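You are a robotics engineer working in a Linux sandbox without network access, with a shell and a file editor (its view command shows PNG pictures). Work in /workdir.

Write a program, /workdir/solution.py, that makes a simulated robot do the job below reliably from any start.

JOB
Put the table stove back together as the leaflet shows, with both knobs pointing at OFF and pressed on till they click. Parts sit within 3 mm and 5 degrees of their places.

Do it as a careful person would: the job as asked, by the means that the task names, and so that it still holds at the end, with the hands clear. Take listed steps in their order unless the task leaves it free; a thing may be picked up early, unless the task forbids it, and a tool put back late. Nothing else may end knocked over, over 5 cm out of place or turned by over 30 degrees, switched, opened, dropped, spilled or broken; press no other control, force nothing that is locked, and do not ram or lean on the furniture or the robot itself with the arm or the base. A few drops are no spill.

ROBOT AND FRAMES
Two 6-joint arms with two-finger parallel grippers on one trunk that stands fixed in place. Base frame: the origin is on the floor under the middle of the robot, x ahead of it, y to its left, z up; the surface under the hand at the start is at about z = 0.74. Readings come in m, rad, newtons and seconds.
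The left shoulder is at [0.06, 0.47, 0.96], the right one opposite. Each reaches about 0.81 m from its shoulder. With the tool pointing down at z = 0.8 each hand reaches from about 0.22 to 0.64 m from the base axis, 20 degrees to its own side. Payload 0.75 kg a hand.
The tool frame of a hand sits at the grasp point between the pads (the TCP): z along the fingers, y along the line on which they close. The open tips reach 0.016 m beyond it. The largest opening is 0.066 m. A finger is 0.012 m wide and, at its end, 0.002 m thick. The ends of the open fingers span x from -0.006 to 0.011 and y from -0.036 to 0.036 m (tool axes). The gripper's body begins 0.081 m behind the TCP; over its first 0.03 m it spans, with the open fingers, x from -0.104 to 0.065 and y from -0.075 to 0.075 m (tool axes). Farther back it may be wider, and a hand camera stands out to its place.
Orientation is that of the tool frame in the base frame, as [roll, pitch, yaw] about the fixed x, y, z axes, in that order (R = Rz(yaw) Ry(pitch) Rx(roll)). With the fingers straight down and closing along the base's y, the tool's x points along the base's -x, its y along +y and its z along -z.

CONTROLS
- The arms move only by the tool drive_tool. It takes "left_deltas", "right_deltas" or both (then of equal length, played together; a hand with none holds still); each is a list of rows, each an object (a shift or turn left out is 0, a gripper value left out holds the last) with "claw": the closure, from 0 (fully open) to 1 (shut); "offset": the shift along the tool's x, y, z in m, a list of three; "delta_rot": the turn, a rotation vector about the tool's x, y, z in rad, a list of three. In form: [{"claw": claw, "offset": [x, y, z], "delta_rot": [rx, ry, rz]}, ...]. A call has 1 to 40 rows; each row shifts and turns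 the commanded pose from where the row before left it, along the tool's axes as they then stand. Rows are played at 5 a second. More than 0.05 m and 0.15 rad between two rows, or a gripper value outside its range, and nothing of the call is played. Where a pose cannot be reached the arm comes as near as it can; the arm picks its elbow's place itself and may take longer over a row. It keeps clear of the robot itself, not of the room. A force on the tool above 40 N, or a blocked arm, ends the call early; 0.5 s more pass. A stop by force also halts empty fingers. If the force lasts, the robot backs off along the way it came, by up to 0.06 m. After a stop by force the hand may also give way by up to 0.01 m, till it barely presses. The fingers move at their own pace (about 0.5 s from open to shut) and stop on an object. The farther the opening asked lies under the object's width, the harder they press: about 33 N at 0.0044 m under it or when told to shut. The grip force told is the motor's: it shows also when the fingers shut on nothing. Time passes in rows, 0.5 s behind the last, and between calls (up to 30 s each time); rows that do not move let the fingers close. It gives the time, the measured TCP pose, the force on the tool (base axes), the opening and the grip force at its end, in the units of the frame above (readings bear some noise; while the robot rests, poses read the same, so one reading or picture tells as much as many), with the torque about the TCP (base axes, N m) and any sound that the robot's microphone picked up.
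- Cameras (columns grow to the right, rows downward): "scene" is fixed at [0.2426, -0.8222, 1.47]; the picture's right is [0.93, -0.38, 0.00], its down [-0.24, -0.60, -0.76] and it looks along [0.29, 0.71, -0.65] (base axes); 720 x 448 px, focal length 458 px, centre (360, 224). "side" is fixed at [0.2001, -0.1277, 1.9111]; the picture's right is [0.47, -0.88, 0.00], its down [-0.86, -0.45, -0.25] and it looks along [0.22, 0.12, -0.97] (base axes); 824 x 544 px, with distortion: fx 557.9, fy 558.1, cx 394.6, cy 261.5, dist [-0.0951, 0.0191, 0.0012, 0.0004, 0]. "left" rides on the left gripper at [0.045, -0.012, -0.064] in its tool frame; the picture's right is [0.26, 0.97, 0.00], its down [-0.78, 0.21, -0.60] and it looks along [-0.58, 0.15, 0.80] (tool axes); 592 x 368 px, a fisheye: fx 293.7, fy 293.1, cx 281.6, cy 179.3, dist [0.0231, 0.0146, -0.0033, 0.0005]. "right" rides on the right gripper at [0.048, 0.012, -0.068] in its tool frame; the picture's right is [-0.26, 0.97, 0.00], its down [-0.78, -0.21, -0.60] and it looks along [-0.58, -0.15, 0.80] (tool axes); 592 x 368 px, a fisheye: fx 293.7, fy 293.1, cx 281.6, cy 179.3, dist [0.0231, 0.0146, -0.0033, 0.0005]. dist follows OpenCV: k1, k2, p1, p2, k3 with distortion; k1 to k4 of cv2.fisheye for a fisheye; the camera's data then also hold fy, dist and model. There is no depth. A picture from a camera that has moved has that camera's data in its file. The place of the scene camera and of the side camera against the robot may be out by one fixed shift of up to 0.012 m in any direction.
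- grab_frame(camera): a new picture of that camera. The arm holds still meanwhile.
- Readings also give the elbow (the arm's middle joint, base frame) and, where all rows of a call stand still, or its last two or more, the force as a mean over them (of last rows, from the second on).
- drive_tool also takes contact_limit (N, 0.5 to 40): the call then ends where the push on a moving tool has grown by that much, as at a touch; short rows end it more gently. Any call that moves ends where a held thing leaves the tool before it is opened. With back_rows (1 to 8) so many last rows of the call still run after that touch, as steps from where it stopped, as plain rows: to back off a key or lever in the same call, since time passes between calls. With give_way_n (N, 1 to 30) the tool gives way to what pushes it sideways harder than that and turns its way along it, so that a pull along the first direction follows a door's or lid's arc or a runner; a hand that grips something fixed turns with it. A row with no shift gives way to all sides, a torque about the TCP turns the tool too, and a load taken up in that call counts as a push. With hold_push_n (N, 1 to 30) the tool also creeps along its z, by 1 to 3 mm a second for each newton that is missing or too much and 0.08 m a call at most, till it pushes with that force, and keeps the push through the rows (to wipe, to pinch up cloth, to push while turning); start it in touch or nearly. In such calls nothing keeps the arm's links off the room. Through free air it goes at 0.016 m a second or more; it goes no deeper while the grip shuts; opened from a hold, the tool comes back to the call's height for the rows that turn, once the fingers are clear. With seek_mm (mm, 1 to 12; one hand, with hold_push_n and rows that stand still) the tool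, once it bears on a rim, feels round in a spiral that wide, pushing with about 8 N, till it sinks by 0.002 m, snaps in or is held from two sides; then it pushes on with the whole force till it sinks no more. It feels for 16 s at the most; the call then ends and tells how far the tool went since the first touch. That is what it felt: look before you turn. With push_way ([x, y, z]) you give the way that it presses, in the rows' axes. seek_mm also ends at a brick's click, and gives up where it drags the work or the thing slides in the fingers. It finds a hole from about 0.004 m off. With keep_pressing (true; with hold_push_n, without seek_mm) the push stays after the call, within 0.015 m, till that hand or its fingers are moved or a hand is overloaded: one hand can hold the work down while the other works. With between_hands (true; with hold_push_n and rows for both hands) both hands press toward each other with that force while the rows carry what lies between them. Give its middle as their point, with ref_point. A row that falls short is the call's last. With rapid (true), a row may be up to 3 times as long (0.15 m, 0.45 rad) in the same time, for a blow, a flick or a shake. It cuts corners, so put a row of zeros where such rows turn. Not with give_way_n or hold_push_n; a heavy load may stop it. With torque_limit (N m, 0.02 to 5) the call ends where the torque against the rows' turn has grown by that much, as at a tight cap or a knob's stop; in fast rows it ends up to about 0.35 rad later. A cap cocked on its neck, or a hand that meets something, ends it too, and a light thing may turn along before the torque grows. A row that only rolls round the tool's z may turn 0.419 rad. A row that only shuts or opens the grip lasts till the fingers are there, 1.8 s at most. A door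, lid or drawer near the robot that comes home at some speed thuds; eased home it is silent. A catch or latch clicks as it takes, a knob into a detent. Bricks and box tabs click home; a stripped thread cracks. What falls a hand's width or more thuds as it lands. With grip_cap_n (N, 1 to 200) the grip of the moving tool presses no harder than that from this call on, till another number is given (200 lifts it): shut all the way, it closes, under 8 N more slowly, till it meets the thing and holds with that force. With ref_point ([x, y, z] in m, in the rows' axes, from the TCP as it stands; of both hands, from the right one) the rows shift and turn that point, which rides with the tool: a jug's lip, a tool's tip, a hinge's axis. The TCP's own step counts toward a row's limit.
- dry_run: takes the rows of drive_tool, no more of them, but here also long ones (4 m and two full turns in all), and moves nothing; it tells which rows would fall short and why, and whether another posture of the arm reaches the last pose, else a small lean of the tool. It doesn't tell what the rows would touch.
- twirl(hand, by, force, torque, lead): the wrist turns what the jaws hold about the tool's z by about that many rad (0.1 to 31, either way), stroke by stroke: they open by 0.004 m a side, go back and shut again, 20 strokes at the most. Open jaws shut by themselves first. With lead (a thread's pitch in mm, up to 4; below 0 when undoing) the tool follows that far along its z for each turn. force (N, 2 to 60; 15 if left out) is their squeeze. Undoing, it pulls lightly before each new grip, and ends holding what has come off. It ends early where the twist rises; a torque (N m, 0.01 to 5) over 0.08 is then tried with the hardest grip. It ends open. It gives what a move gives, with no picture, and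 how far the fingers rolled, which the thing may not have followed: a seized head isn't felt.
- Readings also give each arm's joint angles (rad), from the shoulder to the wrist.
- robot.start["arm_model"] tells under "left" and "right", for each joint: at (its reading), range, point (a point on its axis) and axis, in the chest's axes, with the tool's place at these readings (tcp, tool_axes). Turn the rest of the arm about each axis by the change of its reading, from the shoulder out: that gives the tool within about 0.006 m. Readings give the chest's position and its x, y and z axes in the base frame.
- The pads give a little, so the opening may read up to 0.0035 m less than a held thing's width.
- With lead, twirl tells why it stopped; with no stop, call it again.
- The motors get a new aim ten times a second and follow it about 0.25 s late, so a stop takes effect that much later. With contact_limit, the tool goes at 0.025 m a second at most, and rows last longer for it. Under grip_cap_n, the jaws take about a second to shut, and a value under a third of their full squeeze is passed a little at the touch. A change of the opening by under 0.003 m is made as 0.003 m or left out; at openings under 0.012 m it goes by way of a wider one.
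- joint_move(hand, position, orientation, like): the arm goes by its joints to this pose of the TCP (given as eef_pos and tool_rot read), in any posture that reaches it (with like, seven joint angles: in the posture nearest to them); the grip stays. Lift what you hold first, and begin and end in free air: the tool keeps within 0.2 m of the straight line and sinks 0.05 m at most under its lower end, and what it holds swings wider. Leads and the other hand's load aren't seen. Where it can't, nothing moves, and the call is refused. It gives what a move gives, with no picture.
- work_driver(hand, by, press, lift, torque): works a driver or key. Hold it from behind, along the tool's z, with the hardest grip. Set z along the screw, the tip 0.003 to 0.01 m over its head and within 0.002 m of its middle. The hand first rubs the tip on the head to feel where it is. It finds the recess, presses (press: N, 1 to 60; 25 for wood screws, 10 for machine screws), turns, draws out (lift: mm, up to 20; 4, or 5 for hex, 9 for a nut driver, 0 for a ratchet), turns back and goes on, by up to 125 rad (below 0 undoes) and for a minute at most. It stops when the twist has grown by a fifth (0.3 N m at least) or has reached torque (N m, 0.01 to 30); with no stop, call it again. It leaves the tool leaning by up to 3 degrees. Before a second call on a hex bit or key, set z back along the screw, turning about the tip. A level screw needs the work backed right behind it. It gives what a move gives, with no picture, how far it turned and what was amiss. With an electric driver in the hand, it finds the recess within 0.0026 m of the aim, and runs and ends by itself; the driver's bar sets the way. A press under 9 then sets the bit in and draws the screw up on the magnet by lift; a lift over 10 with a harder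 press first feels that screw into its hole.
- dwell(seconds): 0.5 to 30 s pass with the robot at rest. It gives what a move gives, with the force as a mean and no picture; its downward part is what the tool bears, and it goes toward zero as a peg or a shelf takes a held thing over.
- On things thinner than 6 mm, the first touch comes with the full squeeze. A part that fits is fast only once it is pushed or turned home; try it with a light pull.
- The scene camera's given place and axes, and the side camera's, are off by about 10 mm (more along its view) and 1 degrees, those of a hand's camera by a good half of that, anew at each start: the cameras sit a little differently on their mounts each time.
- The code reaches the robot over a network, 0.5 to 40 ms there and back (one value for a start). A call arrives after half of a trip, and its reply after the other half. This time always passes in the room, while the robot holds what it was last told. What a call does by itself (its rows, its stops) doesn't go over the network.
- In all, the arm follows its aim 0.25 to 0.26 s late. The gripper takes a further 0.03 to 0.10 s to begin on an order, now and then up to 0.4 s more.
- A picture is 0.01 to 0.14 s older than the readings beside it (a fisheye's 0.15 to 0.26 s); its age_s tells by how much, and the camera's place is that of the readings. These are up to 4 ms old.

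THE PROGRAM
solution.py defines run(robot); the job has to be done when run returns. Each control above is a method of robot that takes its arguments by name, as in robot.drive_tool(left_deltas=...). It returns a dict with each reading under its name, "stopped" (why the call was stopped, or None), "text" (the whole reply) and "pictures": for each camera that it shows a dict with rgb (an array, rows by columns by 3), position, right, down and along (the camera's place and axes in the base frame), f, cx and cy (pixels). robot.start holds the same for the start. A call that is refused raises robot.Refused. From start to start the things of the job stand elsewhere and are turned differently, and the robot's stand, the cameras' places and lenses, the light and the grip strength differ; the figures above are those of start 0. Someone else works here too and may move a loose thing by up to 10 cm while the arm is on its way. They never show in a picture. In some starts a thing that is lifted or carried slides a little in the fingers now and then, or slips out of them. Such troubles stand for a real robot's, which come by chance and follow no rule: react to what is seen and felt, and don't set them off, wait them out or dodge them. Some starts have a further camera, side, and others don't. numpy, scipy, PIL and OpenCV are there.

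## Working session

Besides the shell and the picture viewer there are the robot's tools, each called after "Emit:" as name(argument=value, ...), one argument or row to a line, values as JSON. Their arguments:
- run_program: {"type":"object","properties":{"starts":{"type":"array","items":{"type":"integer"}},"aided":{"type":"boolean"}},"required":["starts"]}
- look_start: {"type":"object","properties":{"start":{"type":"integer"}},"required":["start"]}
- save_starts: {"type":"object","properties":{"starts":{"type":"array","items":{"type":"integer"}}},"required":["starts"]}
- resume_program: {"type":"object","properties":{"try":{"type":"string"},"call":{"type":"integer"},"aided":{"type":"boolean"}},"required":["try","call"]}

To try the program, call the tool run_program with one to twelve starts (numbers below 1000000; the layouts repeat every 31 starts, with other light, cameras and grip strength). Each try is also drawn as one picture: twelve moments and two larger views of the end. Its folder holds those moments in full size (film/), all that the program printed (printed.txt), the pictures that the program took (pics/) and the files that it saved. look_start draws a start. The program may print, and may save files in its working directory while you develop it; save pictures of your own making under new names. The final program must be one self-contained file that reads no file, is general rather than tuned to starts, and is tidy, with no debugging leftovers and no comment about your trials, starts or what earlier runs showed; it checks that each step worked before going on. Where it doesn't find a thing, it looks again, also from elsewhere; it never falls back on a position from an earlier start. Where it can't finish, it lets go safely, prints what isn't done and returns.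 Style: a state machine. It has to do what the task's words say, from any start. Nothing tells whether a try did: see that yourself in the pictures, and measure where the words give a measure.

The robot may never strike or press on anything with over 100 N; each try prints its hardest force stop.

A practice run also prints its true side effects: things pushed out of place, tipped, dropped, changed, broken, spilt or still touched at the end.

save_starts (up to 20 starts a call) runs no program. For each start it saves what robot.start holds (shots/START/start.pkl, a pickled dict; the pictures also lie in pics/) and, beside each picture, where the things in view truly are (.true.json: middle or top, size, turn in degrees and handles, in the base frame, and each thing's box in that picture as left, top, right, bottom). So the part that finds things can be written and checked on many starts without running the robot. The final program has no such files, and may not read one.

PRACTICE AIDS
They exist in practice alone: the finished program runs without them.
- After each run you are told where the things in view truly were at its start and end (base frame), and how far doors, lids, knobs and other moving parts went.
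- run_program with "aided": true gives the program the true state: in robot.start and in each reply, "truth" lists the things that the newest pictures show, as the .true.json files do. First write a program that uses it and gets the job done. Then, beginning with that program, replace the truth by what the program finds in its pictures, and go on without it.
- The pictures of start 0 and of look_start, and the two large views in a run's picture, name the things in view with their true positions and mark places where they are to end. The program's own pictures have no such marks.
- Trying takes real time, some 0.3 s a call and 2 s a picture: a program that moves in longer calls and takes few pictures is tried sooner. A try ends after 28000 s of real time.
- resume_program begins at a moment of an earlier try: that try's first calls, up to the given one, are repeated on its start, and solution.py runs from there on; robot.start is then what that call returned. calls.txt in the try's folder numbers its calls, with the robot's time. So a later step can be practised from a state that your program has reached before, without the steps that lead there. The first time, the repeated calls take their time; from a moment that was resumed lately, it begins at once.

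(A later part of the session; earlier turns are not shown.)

```bash
cd /workdir/dev; cat p7_find.py; cat p4_things.py
```

```text
# ---------------------------------------------------------------------------
# Finding the stove, and the arms' errors from pictures of it
# ---------------------------------------------------------------------------

def search_stove(view, shape, guess, reach, turn):
    """The best fit of the stove within that reach and turn of a guess."""
    step = max(0.005, reach / 30)
    places = grid(guess, span(reach, step), span(reach, step), yaws=span(turn, 2.5 * DEG))
    outline = [column[::2] for column in shape.outline(view, guess)]
    starts = peaks(places, view.scan(outline, places, 4), 5, 0.012)
    fits = [fit([view], shape, place, 0.03, 0.07, (16, 12, 9, 7, 5, 3, 2, 2)) for place in starts]
    return max(fits, key=lambda found: found.met, default=Fit(guess))


def level_stove(views, shape, guesses):
    """The level stove, near one of the guesses, that suits the views best."""
    fits = [fit(views, shape, pose([*guess[:2, 3], STOVE_Z], rot_z(yaw_of(guess))), (0.01, 0.01, 0.0002),
                (0.0002, 0.0002, 0.03), (8, 6, 4, 3, 2)) for guess in guesses]
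    best = max(fits, key=lambda found: found.met * (found.quality > 0.55))
    return best.place if best.quality > 0.55 else guesses[0]


def calibrate(arms, sightings, stove):
    """Sets the arms' errors so that all sightings (arm, joints, stove from the camera, its information)
    agree on one level stove, and gives that stove."""
    size = len(ERROR_SIZES)
    state = np.concatenate([arm.errors for arm in arms] + [stove[:2, 3], [yaw_of(stove)]])
    stiffness = np.concatenate([1 / ERROR_SIZES ** 2 for _ in arms] + [np.zeros(3)])

    def adopt(values):
        for k, arm in enumerate(arms):
            arm.set_errors(values[k * size:(k + 1) * size])
        place = pose([*values[-3:-1], STOVE_Z], rot_z(values[-1]))
        return place, np.array([difference(place, arm.tool_at(joints) @ arm.mount @ seen)
                                for arm, joints, seen, _ in sightings])

    floor = np.diag([0.0004 ** 2] * 3 + [0.001 ** 2] * 3)
    weights = np.array([np.linalg.inv(0.5 * np.linalg.inv(sighting[3] + np.eye(6)) + floor) for sighting in sightings])
    trust = np.ones(len(sightings))
    for _ in range(5):
        misses = adopt(state)[1]
        gains = np.stack([adopt(state + 1e-6 * e)[1] - misses for e in np.eye(len(state))], -1) / 1e-6
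        weighted = gains.swapaxes(1, 2) @ weights * trust[:, None, None]
        state = state - np.linalg.solve((weighted @ gains).sum(0) + np.diag(stiffness + 1e-6),
                                        (weighted @ misses[..., None]).sum(0)[:, 0] + stiffness * state)
        stove, misses = adopt(state)
        squares = np.einsum('ni,nij,nj->n', misses, weights, misses)
        trust = 1 / (1 + squares / 40)
    return stove


# ---------------------------------------------------------------------------
# Finding the parts
# ---------------------------------------------------------------------------

def likely_places(views, shape, guesses, reach, step, rises=(0,)):
    """Places round the guesses, with their quick scores in the views."""
    places, scores = [], []
    for guess in guesses:
        places.append(grid(guess, span(reach, step), span(reach, step), rises))
        scores.append(np.zeros(len(places[-1])))
        for view in views:
            blur = min(max(round(0.6 * step * view.focal[0] / norm(guess[:3, 3] - view.camera[:3, 3])), 1.5), 4)
            outline = shape.outline(view, guess)
            outline = [column[::1 + len(column) // 70] for column in outline]
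            scores[-1] += np.maximum(view.scan(outline, places[-1], blur), 0) * view.tint(shape, places[-1])
    return np.concatenate(places), np.concatenate(scores)


def best_fit(views, shape, guesses, reach, step, rises=(0,), shift=0.004, turn=0.08):
    """The best fit of the shape within that reach of one of the guesses."""
    places, scores = likely_places(views, shape, guesses, reach, step, rises)
    each = len(places) // len(guesses)
    tops = sorted((first + scores[first:first + each].argmax() for first in range(0, len(places), each)),
                  key=lambda k: -scores[k])
    starts = list(places[tops[:3]]) + peaks(places, scores, 3, 2 * step)[1:]
    fits = [fit(views, shape, start, shift, turn, (7, 5, 4, 3, 2, 2)) for start in starts]
    for found in fits:
        found.score *= np.mean([view.tint(shape, found.place[None]) for view in views])
    strains = [8 * abs(found.place[2, 3] - start[2, 3]) + 0.2 * norm(found.place[:3, 2] - start[:3, 2])
               for found, start in zip(fits, starts)]
    return fits[np.argmax([found.score - strain for found, strain in zip(fits, strains)])]


def ground(stove, point):
    """The spot under a point, on the stove or else between table and board."""
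    x, y, _ = apply(inverse(stove), point)
    return np.array([*point[:2], STOVE_Z if abs(x) < 0.13 and abs(y) < 0.235 else (TABLE_Z + BOARD_Z) / 2])


def seeing(views, kind, place):
    """The views that show most of a part at that place, the nearest first."""
    hull = apply(place, kind.hull)
    distances = [norm(view.camera[:3, 3] - place[:3, 3]) for view in views]
    return [views[k] for k in np.argsort(distances)
            if distances[k] < 0.42 and views[k].sees(views[k].project(hull)).mean() > 0.5][:3]


def sightings(views, kind, stove):
    """The fits of a kind of part on and round the stove, wherever the views may show one."""
    tile, found = 0.06, []
    spots = [ground(stove, place[:3, 3]) for place in grid(stove, span(0.6, tile), span(0.6, tile))]
    spots = [spot for spot in spots if min(norm((spot - shoulder)[:2]) for shoulder in SHOULDERS.values()) < 0.82
             and 0.18 < spot[0] and abs(apply(inverse(stove), spot)[1]) < 0.62]
    for view in views:
        guesses = [pose(spot) for spot in spots if seeing([view], kind, pose(spot))]
        if not guesses:
            continue
        for seed in peaks(*likely_places([view], kind.shape, guesses, tile / 2, 0.004), 3, 1.2 * kind.radius):
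            if all(norm((seed[:3, 3] - other.place[:3, 3])[:2]) > 0.012 or other.score < 0.6 for other in found):
                postures, around = kind.postures(seed[:3, 3]), 0.021 if len(kind.tilts) > 1 else 0.009
                first = best_fit([view], kind.shape, postures, around, 0.003, turn=0.15)
                if first.score > 0.4:
                    found.append(closer_fit(seeing(views, kind, first.place) or [view], kind, stove, first.place))
    return found


def closer_fit(views, kind, stove, guess):
    """The best fit of a part close to a guess, resting in whichever way."""
    spot, upturned = ground(stove, apply(guess, kind.middle)), kind.family == 'cap' and tilt_of(guess) > 90 * DEG
    guesses = [guess] + ([kind.resting(spot, rot_y(math.pi))] if upturned else kind.postures(spot))
    found = best_fit(views, kind.shape, guesses, 0.008, 0.002, (-0.003, 0.003), 0.005, 0.12)
    if kind is SUPPORT:
        turned = [found.place @ pose(axes=rot_z(yaw)) for yaw in np.arange(0, kind.repeat, 2 * DEG)]
        found = max(found, best_fit(views, kind.shape, turned, 0, 0.002), key=lambda found: found.score)
    return found


def leaning_fit(views, kind, stove, point):
    """The best fit of a wide part that has fallen near the point, and leans on the side of the stove."""
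    x, y, _ = apply(inverse(stove), point)
    spot = ground(stove, apply(stove, [x, math.copysign(0.27, y), 0]))
    headings = yaw_of(stove) + math.copysign(90 * DEG, y) + span(45 * DEG, 15 * DEG)
    guesses = kind.postures(spot, list(itertools.product(headings, np.arange(15, 56, 5) * DEG)))
    return closer_fit(views, kind, stove, best_fit(views, kind.shape, guesses, 0.04, 0.004, turn=0.15).place)


def side_up(view, kind, place):
    """The place, but upside down for a cap that shows the rim of its spigot: a sharp edge on much of a circle."""
    if kind.family != 'cap' or tilt_of(place) > 90 * DEG:
        return place
    over, spokes = place @ CAP_OVER, np.array([rot_z(k * math.pi / 48)[:, 0] for k in range(96)])
    face = np.zeros(view.clear.shape, np.uint8)
    border = view.project(apply(over, (kind.radius - 0.0025) * spokes + 0.0065 * UP))
    cv2.fillConvexPoly(face, np.rint(border).astype(np.int32), 1)
    shades = np.where(face & view.clear, np.log(view.image.mean(-1) + 10), np.nan).astype(np.float32)
    across = span(2, 0.5)
    rings = (11.7 + across[:, None, None]) * MM * spokes
    pixels = view.project(carried(grid(over, span(0.004, 0.0005), span(0.004, 0.0005)), rings.reshape(-1, 3)))
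    arcs = cv2.remap(shades, pixels.astype(np.float32), None, cv2.INTER_LINEAR).reshape(-1, len(across), 12, 8).mean(-1)
    smooth = np.vander(across, 3)
    sharpness = np.nan_to_num((arcs - smooth @ np.linalg.pinv(smooth) @ arcs).std(1))
    note(f'  spigot {np.sort(sharpness)[:, 7].max() * 100:.2f}')  #dbg
    return over if np.sort(sharpness)[:, 7].max() > 0.02 else place


def fit_in_hand(view, kind, tool, held):
    """The best fit of a held part, which may have slid down or swung since it was last seen."""
    expected, best, most = tool @ inverse(held), None, -math.inf
    loose, shift = (((0, -5, 5), (0, -5, 5, -10, 10)), 0.002) if kind is BOWL else (((0,), (0,)), 0.0013)
    swings, turn = ((0,), 0.015) if kind.family in ('cap', 'knob') else ((0, -8, 8, -18, 18), 0.035)
    for slide, swung, droop, aside in itertools.product((0, 3, 6, 10), swings, *loose):
        slip = pose(PAD + [aside * MM, 0, 0], rot_x(droop * DEG) @ rot_y(swung * DEG)) @ pose(-PAD)
        start = shifted(tool @ slip @ inverse(held), -slide * MM * UP)
        found = fit([view], kind.shape, start, shift, turn, (7, 5, 3, 2))
        step = difference(expected @ pose(kind.middle), found.place @ pose(kind.middle))
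        worth = found.score - (5 if kind is BOWL else 10) * norm(step[:3]) - 0.25 * norm(step[3:5])
        if worth > most:
            best, most = found, worth
    return best


def bowl_offset(view, part, stove):
    """How far a bowl in its well is from the jet's axis, or None where the view does not show both."""
    def near(shape, place, rise, turn):
        return max((fit([view], shape, start, (0.003, 0.003, rise), turn, (5, 4, 3, 2, 2))
                    for start in grid(place, span(0.002, 0.002), span(0.002, 0.002))), key=lambda found: found.met)

    bowl = near(BOWL.shape, part.seat(stove), 0.0015, 0.002)
    jet = near(jet_shape(part.side), pose(bowl.place[:3, 3] - BOWL.seat * UP), 1e-5, 1e-5)
    note(f'  bowl q{bowl.quality:.2f}/{bowl.met} jet q{jet.quality:.2f}/{jet.met}', (bowl.place[:3, 3] - jet.place[:3, 3])[:2] * 1000, (jet.place[:3, 3] + BOWL.seat * UP - part.seat(stove)[:3, 3]) * 1000, true_of(JOB[0], view, BOWL, part.seat(stove))); keep(view, BOWL, bowl.place, 'bowl')  #dbg
    if bowl.quality > 0.5 and jet.quality > 0.5 and jet.met > 7:
        return (bowl.place[:3, 3] - jet.place[:3, 3]) * [1, 1, 0]
    return None


def overlap(kind, place, other):
    """Whether a part of that kind at that place would stand where another part stands."""
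    if other.place is None or other.seated and kind.family != other.kind.family:
        return False
    apart = norm((apply(place, kind.middle) - apply(other.place, other.kind.middle))[:2])
    if SUPPORT in (kind, other.kind) and min(kind.radius, other.kind.radius) < 0.04:
        return False
    return apart < 0.7 * (kind.radius + other.kind.radius)


# ---------------------------------------------------------------------------
# The stove and its parts. The stove's frame lies in the middle of its top,
# x pointing to OFF; a part's frame lies in the middle of its foot.
# ---------------------------------------------------------------------------

TABLE_Z, BOARD_Z, STOVE_Z = 0.740, 0.748, 0.808
STOVE_CORNERS = np.array([(-130, -235, 0), (130, -235, 0), (130, 235, 0), (-130, 235, 0)]) * MM
WELLS = {'left': (25.2, 122.4), 'right': (25.2, -122.4)}
SPINDLES = {'left': (-96.8, 33.1), 'right': (-96.8, -33.1)}
JET_RADII = {'left': 7.1, 'right': 9.1}
BOWL_WALL = np.array([(2, 45), (14, 58.5), (18.6, 62)]) * MM  # heights and radii of its inside
LUG = (64.5, 64.5)  # four lugs stand round each well, on its diagonals


def stove_shape(filled=()):
    """filled names the sides whose well has got its bowl."""
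    shape = Shape()
    shape.mark(STOVE_CORNERS[:, :2] / MM, 0, (14, 24, 14, 24), ANY)
    for side, (x, y) in SPINDLES.items():
        shape.mark([(-78, y - 1.2), (-55.4, y - 1.2), (-55.4, y + 1.2), (-78, y + 1.2)], 0, (5, 1, 5, 1), DARK)
        shape.cylinder(2.7, 0, 15.1, 6, BRASS, centre=(x, y), ends=(1,))
        shape.cylinder(JET_RADII[side], -12, 2, 14, BRASS, fillet=1.5, centre=WELLS[side], ends=(1,))
        if side not in filled:
            shape.circle(66.55, -0.45, 48, 1, DARK, DARK, centre=WELLS[side])
    return shape


def jet_shape(side):
    shape = Shape()
    shape.cylinder(JET_RADII[side], -12, 2, 24, BRASS, fillet=1.5, ends=(1,))
    return shape


def bowl_shape():
    shape = Shape()
    shape.circle(75, 18.6, 72, 1, ANY, ANY)
    shape.circle(63.6, 18.6, 56, 1, ANY, ANY, wall=-1)
    shape.circle(20.7, 2, 28, 1, ANY, ANY, wall=-1)
    shape.screens = [(np.zeros(2), 0.075, 0.016, 0.0186), (np.zeros(2), 0.055, 0, 0.016)]
    return shape


def burner_shape(radius):
    shape = Shape()
    shape.cylinder(radius, 30, 41, 40, BRASS, fillet=0.2)
    shape.cylinder(17, 0, 30, 24, ANY, ends=(-1,), fillet=1)
    shape.circle(13.45, 41, 20, 1, ANY, wall=-1)
    shape.paint(BRASS, [((radius + 13.45) / 2, 41, 1), (radius, 35.5, 0), ((radius + 17) / 2, 30, -1)])
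    return shape


def cap_shape(radius):
    shape = Shape()
    shape.cylinder(radius, 6.5, 14, 48, DARK, LIGHT, fillet=2, ends=(1,))
    shape.circle(radius, 6.5, 48, -1, DARK, fillet=2)
    shape.paint(DARK, [(radius - 3, 14, 1), (radius, 10, 0), (radius - 3, 6.5, -1)])
    return shape


def support_shape():
    shape = Shape()
    for facing, z in ((1, 7.1), (-1, 0)):
        shape.circle(87, z, 56, facing, DARK)
        shape.circle(82.1, z, 56, facing, DARK, wall=-1)
    corners = [(37.4, 31.8), (80.9, 26), (80.9, 9), (86.8, 9), (86.8, 34), (83, 38), (37.4, 37)]
    for k in range(4):
        shape.plate(corners, (6, 3, 0, 4, 0, 7, 1), 4.7, k * math.pi / 2, DARK)
    return shape


def knob_shape():
    shape = Shape()
    shape.cylinder(17, 0, 18, 36, DARK, fillet=1.5)
    shape.mark([(2.4, -1.5), (14.6, -1.5), (14.6, 1.5), (2.4, 1.5)], 29, (6, 2, 6, 2), LIGHT)
    shape.paint(DARK, [(12, 18, 1), (17, 9, 0)])
    return shape


PAD = np.array([4.5, 0, 12]) * MM
ALL_TURNS = np.array([pose(axes=rot_z(k * DEG)) for k in range(0, 360, 10)])
TURNS_BETWEEN_LUGS = np.array([pose(axes=rot_z(k * DEG)) for k in range(0, 360, 10) if abs(k % 90 - 45) > 10])


def tool_axes(heading, lean=0.0, roll=0.0):
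    """Fingers down, leaning toward the heading, with the camera under the leaning hand."""
    return rot_z(heading) @ rot_y(-lean) @ rot_x(roll) @ np.diag([-1.0, 1.0, -1.0])


def grasp_at(point, heading, lean, roll=0.0):
    """The tool's pose with its pads at the point."""
    axes = tool_axes(heading, lean, roll)
    return pose(np.array(point) * MM - axes @ PAD, axes)


def leaning_grasps(most, point_at, depths, headings=(0,)):
    """Grasps (the tool as the part is taken, carried and set down, and a cost) that lean more and more.

    The fingers reach past the point by one of the depths; the deepest holds best, and so costs least."""
    grasps = []
    for heading, lean, depth in itertools.product(headings, np.arange(0, most + 1, 5) * DEG, depths):
        grasp = grasp_at(point_at(lean), heading, lean) @ pose(depth * MM * UP)
        grasps.append((grasp, grasp, grasp, 0.3 * lean + 0.6 * lean ** 2 + 0.2 * (max(depths) - depth)))
    return grasps


def upturned_grasps(height):
    """Grasps on the rim of a part that lies upside down, with the camera under the leaning hand or over it."""
    grasps = []
    for lean in span(60 * DEG, 5 * DEG):
        point = 0, 0, 1 + 4 * math.cos(lean) + 5 * abs(math.sin(lean))
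        grasp = pose([0, 0, height * MM], rot_y(math.pi)) @ grasp_at(point, 0, lean)
        grasps.append((grasp, grasp, grasp, 0.6 * lean ** 2))
    return grasps


def bowl_grasps():
    """One finger deep inside the wall and one under the flange: the bowl hangs between three points."""
    grasps = []
    for side, take, give in itertools.product((1, -1), (25, 30), (30, 35, 40)):
        stages = ((-60 - 0.04 * take, 9.1 + 0.1 * take, take), (-59.7, 13.4, 52.5), (-61, 13.5, give))
        tools = [grasp_at((0, y, z), (1 - side) * math.pi / 2, 0, side * roll * DEG) for y, z, roll in stages]
        grasps.append((*tools, 0.02 * (take - 25) + 0.02 * abs(give - 35)))
    return grasps


class Kind:
    """What is known of a kind of part (sizes in mm).

    profile: the radii and heights of its hull. tilts: the ways in which it rests, in degrees.
    repeat: the turn about its axis that leaves it the same, 0 where it is round.
    widths: the openings at which it is held. opening: the opening with which the hand goes over it.
    mouth, seat: the heights of its foot over the stove where it first meets it and where it is home.
    righted: the tilts at which it may be let go when it is turned over from upside down."""

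    def __init__(self, name, shape, profile, tilts, repeat, grasps, widths, opening, mouth, seat, righted=()):
        self.name, self.family, self.shape, self.profile = name, name.split()[-1], shape, np.array(profile) * MM
        self.radius, self.height = self.profile.max(0)
        self.hull = np.array([rot_z(k * math.pi / 6) @ [r, 0, z] for r, z in self.profile for k in range(12)])
        self.middle = self.height / 2 * UP
        self.tilts, self.repeat = np.array(tilts) * DEG, repeat * DEG
        self.turns = ALL_TURNS[::repeat // 10 or 1]
        self.takes, self.holds, self.gives, self.costs = (np.array(column) for column in zip(*grasps))
        self.widths, self.opening = np.array(widths) * MM, opening * MM
        self.mouth, self.seat, self.righted = mouth * MM, seat * MM, np.array(righted) * DEG

    def resting(self, spot, axes):
        """The part's frame when it rests so turned, its middle over a spot on a level face."""
        place = pose(spot - axes @ self.middle * [1, 1, 0], axes)
        return shifted(place, -(self.hull @ axes[2]).min() * UP)

    def postures(self, spot, slants=None):
        """The part over a spot, at each of the slants (a heading and a tilt) or else in all the ways that it rests."""
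        slants = slants or [(heading, tilt) for tilt in self.tilts
                            for heading in np.arange(0, 360, 20 if 0 < tilt < 3 else 360) * DEG]
        yaws = np.arange(0, self.repeat, 15 * DEG) if self.repeat else [0]
        return [self.resting(spot, rot_z(way) @ rot_y(tilt) @ rot_z(yaw)) for way, tilt in slants for yaw in yaws]


def burner_kind(size, radius):
    lying = math.atan2(30, radius - 17) / DEG
    return Kind(size + ' burner', burner_shape(radius), [(17, 0), (radius, 30), (radius, 41)],
                (0, 16, lying - 14, lying, 180), 0,
                leaning_grasps(90, lambda lean: (0, 0, 35.5), (0, 7)) + upturned_grasps(41),
                (2 * radius - 5, 2 * radius + 1.5), 66, 2.5, -23, (lying,))


def cap_kind(size, radius):
    return Kind(size + ' cap', cap_shape(radius), [(12, 0), (radius, 6.5), (radius, 14)],
                (0, math.atan2(6.5, radius - 11) / DEG), 0,
                leaning_grasps(65, lambda lean: (0, 0, 7 + 4 * math.cos(lean) + 5 * math.sin(lean)), (0, 3))
                + upturned_grasps(14), (2 * radius - 4, 2 * radius + 1.5), 66, 17.8, 11, (55, 65, 72))


BOWL = Kind('drip bowl', bowl_shape(), [(45, 0), (75, 16.6), (75, 18.6)], (0,), 0,
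            bowl_grasps(), (0.6, 15), 22, 10, -16.6)
BURNERS = {'left': burner_kind('small', 23), 'right': burner_kind('large', 29)}
CAPS = {'left': cap_kind('small', 23), 'right': cap_kind('large', 29)}
CAP_OVER = pose([0, 0, 0.0205], rot_y(math.pi))
SUPPORT = Kind('pan support', support_shape(), [(87, 0), (87, 38)], (0,), 90,
               leaning_grasps(60, lambda lean: (-48, 0, 33), (0, 5)), (2, 7), 26, 8, 0)
KNOB = Kind('knob', knob_shape(), [(17, 0), (17, 29)], (0,), 360,
            leaning_grasps(45, lambda lean: (0, 0, 22.3 + 4 * math.cos(lean) + 5 * math.sin(lean)), (0,), (0, math.pi)),
            (6, 11), 26, 16, 1.5)


class Part:
    """A part, the side on which it belongs, and its place in the room (None while that is unknown)."""

    def __init__(self, kind, side):
        self.kind, self.side = kind, side
        self.place, self.score, self.last_seen = None, 0, None
        self.seated, self.clicked, self.centred = False, False, kind is not BOWL
        self.tries, self.failures, self.pushes = 0, [], []

    def __str__(self):
        return f'{self.side} {self.kind.name}'

    def start(self):
        """The part's frame for a grasp: level if it is nearly so, and, if it is round, with a level y axis."""
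        axes = self.place[:3, :3]
        tilted = norm(axes[:2, 2]) > math.sin(7 * DEG)
        if self.kind.radius < 0.04 and not tilted:
            axes = swing(axes[:, 2], np.sign(axes[2, 2]) * UP) @ axes
        if not self.kind.repeat:
            axes = swing(UP, axes[:, 2]) @ rot_z(math.atan2(axes[1, 2], axes[0, 2]) if tilted else 0)
        top = self.kind.height * UP
        return pose(apply(self.place, top) - axes @ top, axes)

    def seat(self, stove):
        x, y = (SPINDLES if self.kind is KNOB else WELLS)[self.side]
        return stove @ pose((x * MM, y * MM, self.kind.seat), rot_z(45 * DEG if self.kind is SUPPORT else 0))

    def sits(self, stove, slack=0.0045):
        """Whether the part, as last seen, is in its seat."""
        if self.place is None:
            return False
        seen = inverse(self.seat(stove)) @ self.place
        off = apply(seen, self.kind.height * UP) - self.kind.height * UP
        turned = abs(wrap(yaw_of(seen), self.kind.repeat)) if self.kind.repeat else 0
        return (norm(off[:2]) < slack and abs(off[2]) < 0.0048 and turned < 4.5 * DEG
                and tilt_of(seen) < (2.5 if self.kind.radius > 0.04 else 8) * DEG)


def parts_in_order():
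    steps = dict.fromkeys(WELLS, BOWL), BURNERS, CAPS, dict.fromkeys(WELLS, SUPPORT), dict.fromkeys(SPINDLES, KNOB)
    return [Part(kind, side) for step in steps for side, kind in step.items()]
```

```bash
cd /workdir/dev; cat p6_room.py; cat x7.py; cat hooks.py; for f in p4_things.py p7_find.py; do diff good_038/$f $f; done
```

```text
# ---------------------------------------------------------------------------
# The room: what stands where, and ways for the hands that keep clear of it
# ---------------------------------------------------------------------------

BODY_POINTS = np.array([(x, y, z) for z in (-81, -111) for x in np.linspace(-104, 65, 8)
                        for y in np.linspace(-75, 75, 7) if z == -81 or abs(y) == 75 or x in (-104, 65)]
                       + [(x, y, z) for x, z in ((38, -72), (58, -57)) for y in (-25, 0, 25)]
                       + [(45 * math.cos(k), 45 * math.sin(k), z) for z in (-155, -200) for k in range(6)]) * MM
GAZE_START, GAZE = np.array([0.0475, 0, -0.0675]), unit(np.array([-0.5, 0, 0.87]))
BACK = pose([0, 0, -0.022])
SHUT_TIPS = np.concatenate([finger_corners(0, side, np.arange(16, 0, -0.25) * MM).reshape(-1, 3) for side in (1, -1)])
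# Ways through the air: the least height, and the wrist's reach halfway (None: by way of the hand's home)
WAYS = [*itertools.product((0, 0.86, 0.89, 0.92, 0.96, 1.0), (0.7, 0.53, 0.45)),
        (0.92, None), (1.0, None), (1.05, None)]
# Free spots on the left half of the stove: to stand a lying part up, and to turn an upturned one over
STANDS, TURNING_STANDS = [(-0.1, 0.19), (-0.1, 0.125)], [(-0.072, 0.17), (-0.072, 0.125)]


def finger_points(opening):
    depths = np.array([16, 10, 3, -5, -14, -24, -36, -50, -64]) * MM
    return np.concatenate([finger_corners(opening, side, depths).reshape(-1, 3) for side in (1, -1)])


def hand_points(opening):
    return np.vstack([BODY_POINTS, finger_points(opening)])


def carried(tools, points):
    """The points as each of the tool poses carries them."""
    return points @ tools[..., :3, :3].swapaxes(-1, -2) + tools[..., None, :3, 3]


def distance_to(frame, points, low, high, radius=None):
    """How far the points are from a box, or from a cylinder between two heights; below 0 inside it."""
    local = apply(inverse(frame), points)
    if radius is None:
        beyond = np.maximum(np.array(low) - local, local - np.array(high))
    else:
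        beyond = np.stack([np.hypot(local[..., 0], local[..., 1]) - radius,
                           np.maximum(low - local[..., 2], local[..., 2] - high)], -1)
    return np.linalg.norm(np.maximum(beyond, 0), axis=-1) + np.minimum(beyond.max(-1), 0)


def shortage(value, wanted, least):
    """A cost: 0 from the wanted value on, 1 at the least that will do, and very high below that."""
    share = np.maximum(wanted - value, 0) / (wanted - least)
    return share ** 2 + 100 * np.maximum(share - 1, 0)


def pokes(arm, point):
    """Tool poses that bring the lowest corner of the shut fingers to the point."""
    x, y, _ = point - SHOULDERS[arm.name]
    tools = np.array([pose(axes=tool_axes(math.atan2(y, x) + heading, lean))
                      for heading in span(45 * DEG, 15 * DEG) for lean in np.arange(0, 56, 5) * DEG])
    tips = carried(tools, SHUT_TIPS)
    tools[:, :3, 3] = point - tips[range(len(tools)), tips[..., 2].argmin(1)]
    return tools


def driven_to(tools, seat, way):
    """How far along the way, from its seat, the shut fingers inside a bowl make it stand at least."""
    points = carried(tools, SHUT_TIPS) - seat[:3, 3]
    radii = np.interp(points[..., 2], *BOWL_WALL.T, right=1)
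    return (points @ way - np.sqrt(np.maximum(radii ** 2 - (points @ np.cross(UP, way)) ** 2, 0))).max(-1)


class Plan:
    """The arm for a part, its tool in the part's frame, and that frame where it is taken and where it goes."""

    def __init__(self, cost, arm, kind, grasp, start, goal, final):
        self.cost, self.arm = cost, arm
        self.take, self.hold, self.give = kind.takes[grasp], kind.holds[grasp], kind.gives[grasp]
        self.start, self.goal, self.final = start, goal, final
        self.mouth = STOVE_Z + kind.mouth if final else goal[2, 3]


class Room:
    def __init__(self):
        self.stove, self.stove_known = pose([0.58, 0, STOVE_Z]), False
        self.parts = parts_in_order()

    def move_stove(self, stove):
        """The stove stands elsewhere now, and the parts in their seats with it."""
        for part in self.parts:
            if part.seated:
                part.place = stove @ inverse(self.stove) @ part.place
        self.stove = stove

    def gaps(self, points, ignored=None):
        """How far sets of points stay from the stove, its leaflet, the robot's deck and the parts."""
        half = apply(inverse(self.stove), points)
        half[..., 1] = abs(half[..., 1])
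        quarter = abs(half - np.array([*WELLS['left'], 0]) * MM)
        gaps = [distance_to(self.stove, points, (-0.131, -0.236, -0.1), (0.131, 0.236, 0)),
                distance_to(self.stove, points, (0.16, -0.23, -0.1), (0.5, 0.23, 0.2)),
                distance_to(pose(np.array([*LUG, 0]) * MM), quarter, 0, 0.007, 0.008),
                distance_to(pose(np.array([*SPINDLES['left'], 0]) * MM), half, 0, 0.016, 0.004),
                distance_to(pose(), points, (-1, -1, 0), (0.18, 1, 0.835))]
        gaps += [distance_to(part.place, points, 0, part.kind.height, part.kind.radius)
                 for part in self.parts if part.place is not None and part is not ignored]
        return np.min([gap.min(-1) for gap in gaps], 0)

    def clearance(self, points, ignored=None):
        """The same with the boards, and with what may lie on the table beyond them."""
        beyond = abs(apply(inverse(self.stove), points)[..., 1]) - 0.52
        floor = BOARD_Z + np.clip(beyond, 0, 0.045)
        return np.minimum(self.gaps(points, ignored), (points[..., 2] - floor).min(-1))

    def gaze(self, arm, aim, heading, lean, distance):
        """A safe pose near the wished one from which the hand's camera looks at the aim."""
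        turns, leans = span(60 * DEG, 15 * DEG), np.arange(-10, 61, 5) * DEG
        wishes = np.array(list(itertools.product(turns, leans, (0, 0.03, 0.07))))
        tools = np.array([pose(aim, tool_axes(heading + turn, tilt)) @ pose(-GAZE_START - (distance + farther) * GAZE)
                          for turn, tilt, farther in wishes])
        costs = (abs(wishes - [0, lean, 0]) @ [1, 2, 5] + 3 * shortage(arm.freedom(tools), 0.25, 0.03)
                 + 3 * shortage(self.clearance(carried(tools, hand_points(FULL_OPENING))), 0.045, 0.025))
        return tools[costs.argmin()] if costs.min() < 8 else None

    def route(self, arm, target, load):
        """The joint angles to pass on the first of the ways to the target that keeps hand and load clear."""
        points = np.vstack([hand_points(arm.opening), load])
        ends = np.array([arm.tool, target])
        at_ends = self.clearance(carried(ends, points))
        best, most = None, 0.002
        for height, reach in WAYS:
            first, last = (arm.drawn_in(shifted(end, max(height - end[2, 3], 0) * UP), max(norm(arm.wrist(end)), 0.595))
                           for end in ends)
            halfway = arm.tool_at(arm.joints_for(np.array([first, last])).mean(0))
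            if reach is None:
                middle = [arm.home]
            else:
                middle = [arm.drawn_in(halfway, reach)] if norm(arm.wrist(halfway)) > reach else []
            stops = np.clip(arm.joints_for(np.array([first, *middle, last, target])), JOINT_LOW, JOINT_HIGH)
            tools = np.array([arm.tool_at(a + share * (b - a)) for a, b in zip([arm.joints, *stops], stops)
                              for share in np.linspace(0, 1, 2 + int(abs(b - a).max() / 0.04))])
            from_ends = np.linalg.norm(tools[:, None, :3, 3] - ends[:, :3, 3], axis=2)
            unavoidable = (at_ends - 0.003 + 0.25 * from_ends).min(1)
            rooms = self.clearance(carried(tools, points))
            room = rooms[rooms < unavoidable].min(initial=0.02)
            if room >= 0.02:
                return stops
            if room > most:
                best, most = stops, room + 0.002
        return best

    def hand_cost(self, arm, tools, part):
        """How awkward the tool poses are for the arm, and how near its body comes to things."""
        joints = arm.joints_for(tools)
        return (shortage(arm.freedom(tools), 0.4, 0.0) + shortage(arm.freedom(tools @ BACK), 0.3, 0.0)
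                + 0.1 * abs(joints[..., 3]) + 0.04 * abs(joints[..., 5])
                + shortage(self.clearance(carried(tools, BODY_POINTS), part), 0.03, 0.002))

    def take_cost(self, arm, part, starts):
        """The cost of each grasp on the part, for each of the frames by which it may be taken."""
        kind = part.kind
        tools = starts @ kind.takes[:, None]
        fingers = carried(tools, finger_points(kind.opening))
        floor = apply(part.place, kind.hull)[:, 2].min()
        return (self.hand_cost(arm, tools, part) + shortage(self.gaps(fingers, part), 0.012, -0.002)
                + shortage(fingers[..., 2].min(-1) - floor, 0.002, -0.001) + 2 * starts[:, 2, 1] ** 2)

    def push(self, arm, part, offset):
        """The way in which to push a bowl that is so far off its seat, and the tool's pose at the end of the push."""
        seat, pushes = part.seat(self.stove), []
        for turn in span(45 * DEG, 15 * DEG):
            way = rot_z(turn) @ unit(-offset)
            tools = pokes(arm, seat[:3, 3] + 0.055 * way + 0.014 * UP)
            tools[:, :3, 3] -= driven_to(tools, seat, way)[:, None] * way
            costs = (self.hand_cost(arm, tools, part) + shortage(arm.freedom(pose(-0.012 * way) @ tools), 0.1, 0.0)
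                     + 4 * turn ** 2 + 700 * abs(driven_to(pose(0.001 * UP) @ tools, seat, way)))
            pushes.append((costs.min(), way, tools[costs.argmin()]))
        cost, way, tool = min(pushes, key=lambda push: push[0])
        note(f'  push cost {cost:.1f} lean {tilt_of(-tool)/DEG:.0f} way', way[:2] * 10)  #dbg
        return (way, tool) if cost < 8 else None

    def goals(self, part):
        """The frames in which the part may be set down, with their costs: its seat, or a free spot on the stove."""
        seats = part.seat(self.stove) @ (TURNS_BETWEEN_LUGS if part.kind is BOWL else part.kind.turns)
        goals = [(seats, 0, True)]
        if part.kind in BURNERS.values():
            goals += [(seats @ pose(rise * UP), 100 * rise, True) for rise in (0.009, 0.017)]
        if part.kind in CAPS.values():
            goals += [(seats @ pose(tilt * part.kind.radius * UP, rot_y(-tilt)), 15 * tilt, True)
                      for tilt in (5 * DEG, 10 * DEG)]
        if tilt_of(part.start()) > 120 * DEG:
            goals = self.stands(part, TURNING_STANDS, [math.pi], 4)
            for tilt in part.kind.righted:
                goals += self.stands(part, TURNING_STANDS, [tilt, -tilt], tilt)
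        elif tilt_of(part.start()) > 35 * DEG:
            goals += self.stands(part, STANDS, [0], 0.5)
        return goals

    def stands(self, part, spots, tilts, cost):
        """The free spots on the part's side of the stove as goals, at which it is tilted in one of these ways."""
        kind, goals = part.kind, []
        for x, y in spots:
            stand = self.stove @ pose([x, y if part.side == 'left' else -y, 0])
            if self.gaps(apply(stand, kind.hull) + 0.03 * UP, part) > 0.02:
                frames = [stand @ ALL_TURNS @ kind.resting(np.zeros(3), rot_y(tilt)) for tilt in tilts]
                goals.append((np.concatenate(frames), cost + 3 * (0.19 - y), False))
        return goals

    def plan(self, arms, part, near=None):
        """The best way to take the part and set it down: unlike those that failed, and with a tool pose like near."""
        kind, plans = part.kind, []
        starts = part.start() @ kind.turns

        def unlike(tool):
            return np.linalg.norm((starts @ kind.takes[:, None] - tool)[..., :3, :3], axis=(2, 3))

        liking = (sum(np.maximum(1 - unlike(tool), 0) for _, tool in part.failures[-3:])
                  + (0 if near is None else 0.3 * unlike(near)))
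        for arm in arms:
            takes = self.take_cost(arm, part, starts) + (0 if arm.name == part.side else 0.3)
            for goals, extra, final in self.goals(part) if takes.min() < 5 else ():
                gives = self.hand_cost(arm, goals @ kind.gives[:, None], part)
                costs = takes + (kind.costs * (1 if final else 0.3) + gives.min(1) + extra)[:, None]
                costs = np.where(costs < 8, costs + liking, math.inf)
                k, turn = np.unravel_index(costs.argmin(), costs.shape)
                plans.append(Plan(costs[k, turn], arm, kind, k, starts[turn], goals[gives[k].argmin()], final))
        return min((plan for plan in plans if plan.cost < math.inf), key=lambda plan: plan.cost, default=None)

# test: let every part fall once somewhere on its way
_carry, _choose, _run = Job.carry, Job.choose, run
DROPPED, LOST = {}, []
def carry(self):
    if self.part in DROPPED or self.part.kind.family not in WHICH: return _carry(self)
    rng = np.random.default_rng(int(abs(self.arm.tool[0, 3]) * 1e7)); share = rng.uniform(0.1, 1)
    kind, plan, arm = self.part.kind, self.plan, self.arm
    tool = plan.goal @ (plan.give if kind is BOWL else self.held)
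    lowest = apply(tool @ inverse(self.held), kind.hull)[:, 2].min()
    route = self.room.route(arm, shifted(tool, (plan.mouth + 0.018 - lowest) * UP), apply(inverse(self.held), kind.hull))
    if route is None: return _carry(self)
    stops = [arm.joints, *route]
    lengths = np.array([norm((arm.tool_at(a) - arm.tool_at(b))[:3, 3]) for a, b in zip(stops, stops[1:])]); left = share * lengths.sum()
    for a, b, l in zip(stops, stops[1:], lengths):
        if l > 0.004: arm.sweep(a + min(left / l, 1) * (b - a))
        left -= l
        if left <= 0: break
    at = apply(inverse(self.room.stove) @ arm.tool @ inverse(self.held), kind.middle) * 1000
    DROPPED[self.part] = at; note(f'  DROP {self.part} share {share:.2f} at', at)
    arm.grip(min(arm.opening + (0.04 if kind is BOWL else 0.012), 0.066))
    if kind is BOWL: arm.glide(shifted(arm.tool @ pose([0, 0, -0.03]), 0.02 * UP), 0.02)
    self.robot.dwell(seconds=1.5); arm.grip(0)
    r = self.robot.grab_frame(camera='scene'); p = r['pictures']['scene']
    cv2.imwrite(f'drop_{len(DROPPED)}.png', p['rgb'][..., ::-1])
    ts = [t for t in r.get('truth') or [] if t['name'] == NAMES.get(kind.name, kind.name)]
    note('  FELL', [(np.rint(apply(inverse(self.room.stove), t['centre']) * 1000).tolist(), t['tilt']) for t in ts])
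    raise Hindered('test drop')
Job.carry = carry
def choose(self):
    parts = self.room.parts
    for k, p in enumerate(parts):
        if not p.seated and (p.tries >= 5 or p.kind.family == 'cap' and parts[k - 2] in LOST):
            note(f'  LOST {p}'); LOST.append(p); p.seated = p.centred = p.clicked = True; p.place = p.seat(self.room.stove)
    for p in parts[:2]: p.centred = True
    if all(p.seated for p in parts): return self.finish
    return _choose(self)
Job.choose = choose
WHICH = ('bowl', 'burner', 'cap', 'support', 'knob')
def run(robot):
    global print
    say, print = print, lambda *a: None
    _run(robot)
    say('lost', [str(p) for p in LOST])


import pickle, time
np.set_printoptions(suppress=True, precision=1, linewidth=200)
LOG = dict(lines=[], pics=[], keeps=[]); JOB = []
NAMES = {'small cap': 'small burner cap', 'large cap': 'large burner cap', 'knob': 'stove knob'}
def note(*a, quiet=False):
    t = JOB[0].arms[0].reply['time'] if JOB else 0
    if JOB: t = max(x.reply['time'] for x in JOB[0].arms)
    LOG['lines'].append(f'{t:5.0f} p{len(LOG["pics"])-1} ' + ' '.join(str(x) for x in a))
def keep(view, kind, place, tag):
    LOG['keeps'].append(dict(pic=view.index, kind=getattr(kind, 'name', 'stove'), place=place, tag=tag, camera=view.camera))
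def note_fit(job, part, found, tag):
    c = apply(inverse(job.room.stove) @ found.place, part.kind.middle) * 1000
    o = f'  {tag} {part} s{found.score:.2f} q{found.quality:.2f}/{found.met} at {c} tilt {tilt_of(found.place)/DEG:.0f}'
    if part.place is not None and tag != 'adopt': o += f' moved {(apply(found.place, part.kind.middle) - apply(part.place, part.kind.middle))*1000}'
    note(o); LOG['keeps'].append(dict(pic=len(LOG['pics'])-1, kind=part.kind.name, place=found.place, tag=tag))
def true_of(job, view, kind, near):
    T = LOG['pics'][view.index]['truth']
    if not T: return ''
    st = [t for t in T if t['name'] == 'table stove']
    if st: LOG['true_stove'] = pose([*st[0]['centre'][:2], STOVE_Z], rot_z((st[0]['yaw'] + 90) * DEG))
    if 'true_stove' not in LOG: return ''
    S = LOG['true_stove']; c = apply(inverse(job.room.stove) @ near, kind.middle)
    ts = [t for t in T if t['name'] == NAMES.get(kind.name, kind.name)]
    if not ts: return ' TRUE none'
    t = min(ts, key=lambda t: norm(apply(inverse(S), t['centre']) - c))
    return f" TRUE {(apply(inverse(S), t['centre']) - c) * 1000} tilt {t['tilt']} yaw {wrap((t['yaw'] + 90) * DEG - yaw_of(S)) / DEG:.0f} z {(t['foot_top_z'][0] - STOVE_Z) * 1000:.0f}"
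def note_after(job, view, found):
    k = job.part.kind; g = job.plan.goal; S = inverse(job.room.stove)
    off = (apply(S @ found.place, k.height * UP) - apply(S @ (job.part.seat(job.room.stove) if job.plan.final else g), k.height * UP)) * 1000
    note(f'  after q{found.quality:.2f}/{found.met} {off} tilt {tilt_of(found.place)/DEG:.1f} yaw {yaw_of(S @ found.place)/DEG:.1f}' + true_of(job, view, k, job.part.seat(job.room.stove) if job.plan.final else g))
    keep(view, k, found.place, 'after')
_view_of = Arm.view_of
def view_of(self, reply):
    v = _view_of(self, reply); v.index = len(LOG['pics'])
    p = dict(reply['pictures'][self.name]); p['rgb'] = cv2.imencode('.png', p['rgb'])[1]
    LOG['pics'].append(dict(pic=p, arm=self.name, opening=self.opening, camera=v.camera, mount=self.mount, joints=v.joints, stove=JOB[0].room.stove if JOB else None, truth=reply.get('truth')))
    return v
Arm.view_of = view_of
_read = Arm.read
def read(self, reply):
    _read(self, reply)
    if reply.get('stopped') or reply.get('heard'): note('  !!', self.name, reply.get('stopped'), reply.get('heard'))
Arm.read = read
def run(robot):
    job = Job(robot); JOB.append(job); t0 = time.process_time()
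    try:
        job.run()
    finally:
        LOG['stove'] = job.room.stove; LOG['arms'] = {a.name: (a.errors, a.mount, a.told_mount) for a in job.arms}
        LOG['parts'] = [(str(p), p.place, p.seated, p.tries) for p in job.room.parts]
        open('notes.txt', 'w').write('\n'.join(LOG['lines']) + '\n'); pickle.dump(LOG, open('log.pkl', 'wb'))
        print('tries', [p.tries for p in job.room.parts], f'cpu {time.process_time()-t0:.0f}')
97,98c97,100
< def leaning_grasps(most, point_at, headings=(0,)):
<     """Grasps (the tool as the part is taken, carried and set down, and a cost) that lean more and more."""
---
> def leaning_grasps(most, point_at, depths, headings=(0,)):
>     """Grasps (the tool as the part is taken, carried and set down, and a cost) that lean more and more.
> 
>     The fingers reach past the point by one of the depths; the deepest holds best, and so costs least."""
100,102c102,104
<     for heading, lean in itertools.product(headings, np.arange(0, most + 1, 5) * DEG):
<         grasp = grasp_at(point_at(lean), heading, lean)
<         grasps.append((grasp, grasp, grasp, 0.3 * lean + 0.6 * lean ** 2))
---
>     for heading, lean, depth in itertools.product(headings, np.arange(0, most + 1, 5) * DEG, depths):
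>         grasp = grasp_at(point_at(lean), heading, lean) @ pose(depth * MM * UP)
>         grasps.append((grasp, grasp, grasp, 0.3 * lean + 0.6 * lean ** 2 + 0.2 * (max(depths) - depth)))
151,152c153,156
<     def postures(self, spot):
<         """The part resting over a spot in all the ways that it can."""
---
>     def postures(self, spot, slants=None):
>         """The part over a spot, at each of the slants (a heading and a tilt) or else in all the ways that it rests."""
>         slants = slants or [(heading, tilt) for tilt in self.tilts
>                             for heading in np.arange(0, 360, 20 if 0 < tilt < 3 else 360) * DEG]
154,155c158
<         return [self.resting(spot, rot_z(way) @ rot_y(tilt) @ rot_z(yaw)) for tilt in self.tilts
<                 for way in np.arange(0, 360, 20 if 0 < tilt < 3 else 360) * DEG for yaw in yaws]
---
>         return [self.resting(spot, rot_z(way) @ rot_y(tilt) @ rot_z(yaw)) for way, tilt in slants for yaw in yaws]
161,162c164,166
<                 (0, 16, lying - 14, lying, 180), 0, leaning_grasps(90, lambda lean: (0, 0, 35.5)) + upturned_grasps(41),
<                 (2 * radius - 4, 2 * radius + 1.5), 66, 2.5, -23, (lying,))
---
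>                 (0, 16, lying - 14, lying, 180), 0,
>                 leaning_grasps(90, lambda lean: (0, 0, 35.5), (0, 7)) + upturned_grasps(41),
>                 (2 * radius - 5, 2 * radius + 1.5), 66, 2.5, -23, (lying,))
168c172
<                 leaning_grasps(65, lambda lean: (0, 0, 7 + 4 * math.cos(lean) + 5 * math.sin(lean)))
---
>                 leaning_grasps(65, lambda lean: (0, 0, 7 + 4 * math.cos(lean) + 5 * math.sin(lean)), (0, 3))
178c182
<                leaning_grasps(60, lambda lean: (-48, 0, 33)), (2.5, 7), 26, 8, 0)
---
>                leaning_grasps(60, lambda lean: (-48, 0, 33), (0, 5)), (2, 7), 26, 8, 0)
180c184
<             leaning_grasps(45, lambda lean: (0, 0, 22.3 + 4 * math.cos(lean) + 5 * math.sin(lean)), (0, math.pi)),
---
>             leaning_grasps(45, lambda lean: (0, 0, 22.3 + 4 * math.cos(lean) + 5 * math.sin(lean)), (0,), (0, math.pi)),
130a131,139
> def leaning_fit(views, kind, stove, point):
>     """The best fit of a wide part that has fallen near the point, and leans on the side of the stove."""
>     x, y, _ = apply(inverse(stove), point)
>     spot = ground(stove, apply(stove, [x, math.copysign(0.27, y), 0]))
>     headings = yaw_of(stove) + math.copysign(90 * DEG, y) + span(45 * DEG, 15 * DEG)
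>     guesses = kind.postures(spot, list(itertools.product(headings, np.arange(15, 56, 5) * DEG)))
>     return closer_fit(views, kind, stove, best_fit(views, kind.shape, guesses, 0.04, 0.004, turn=0.15).place)
> 
> 
```

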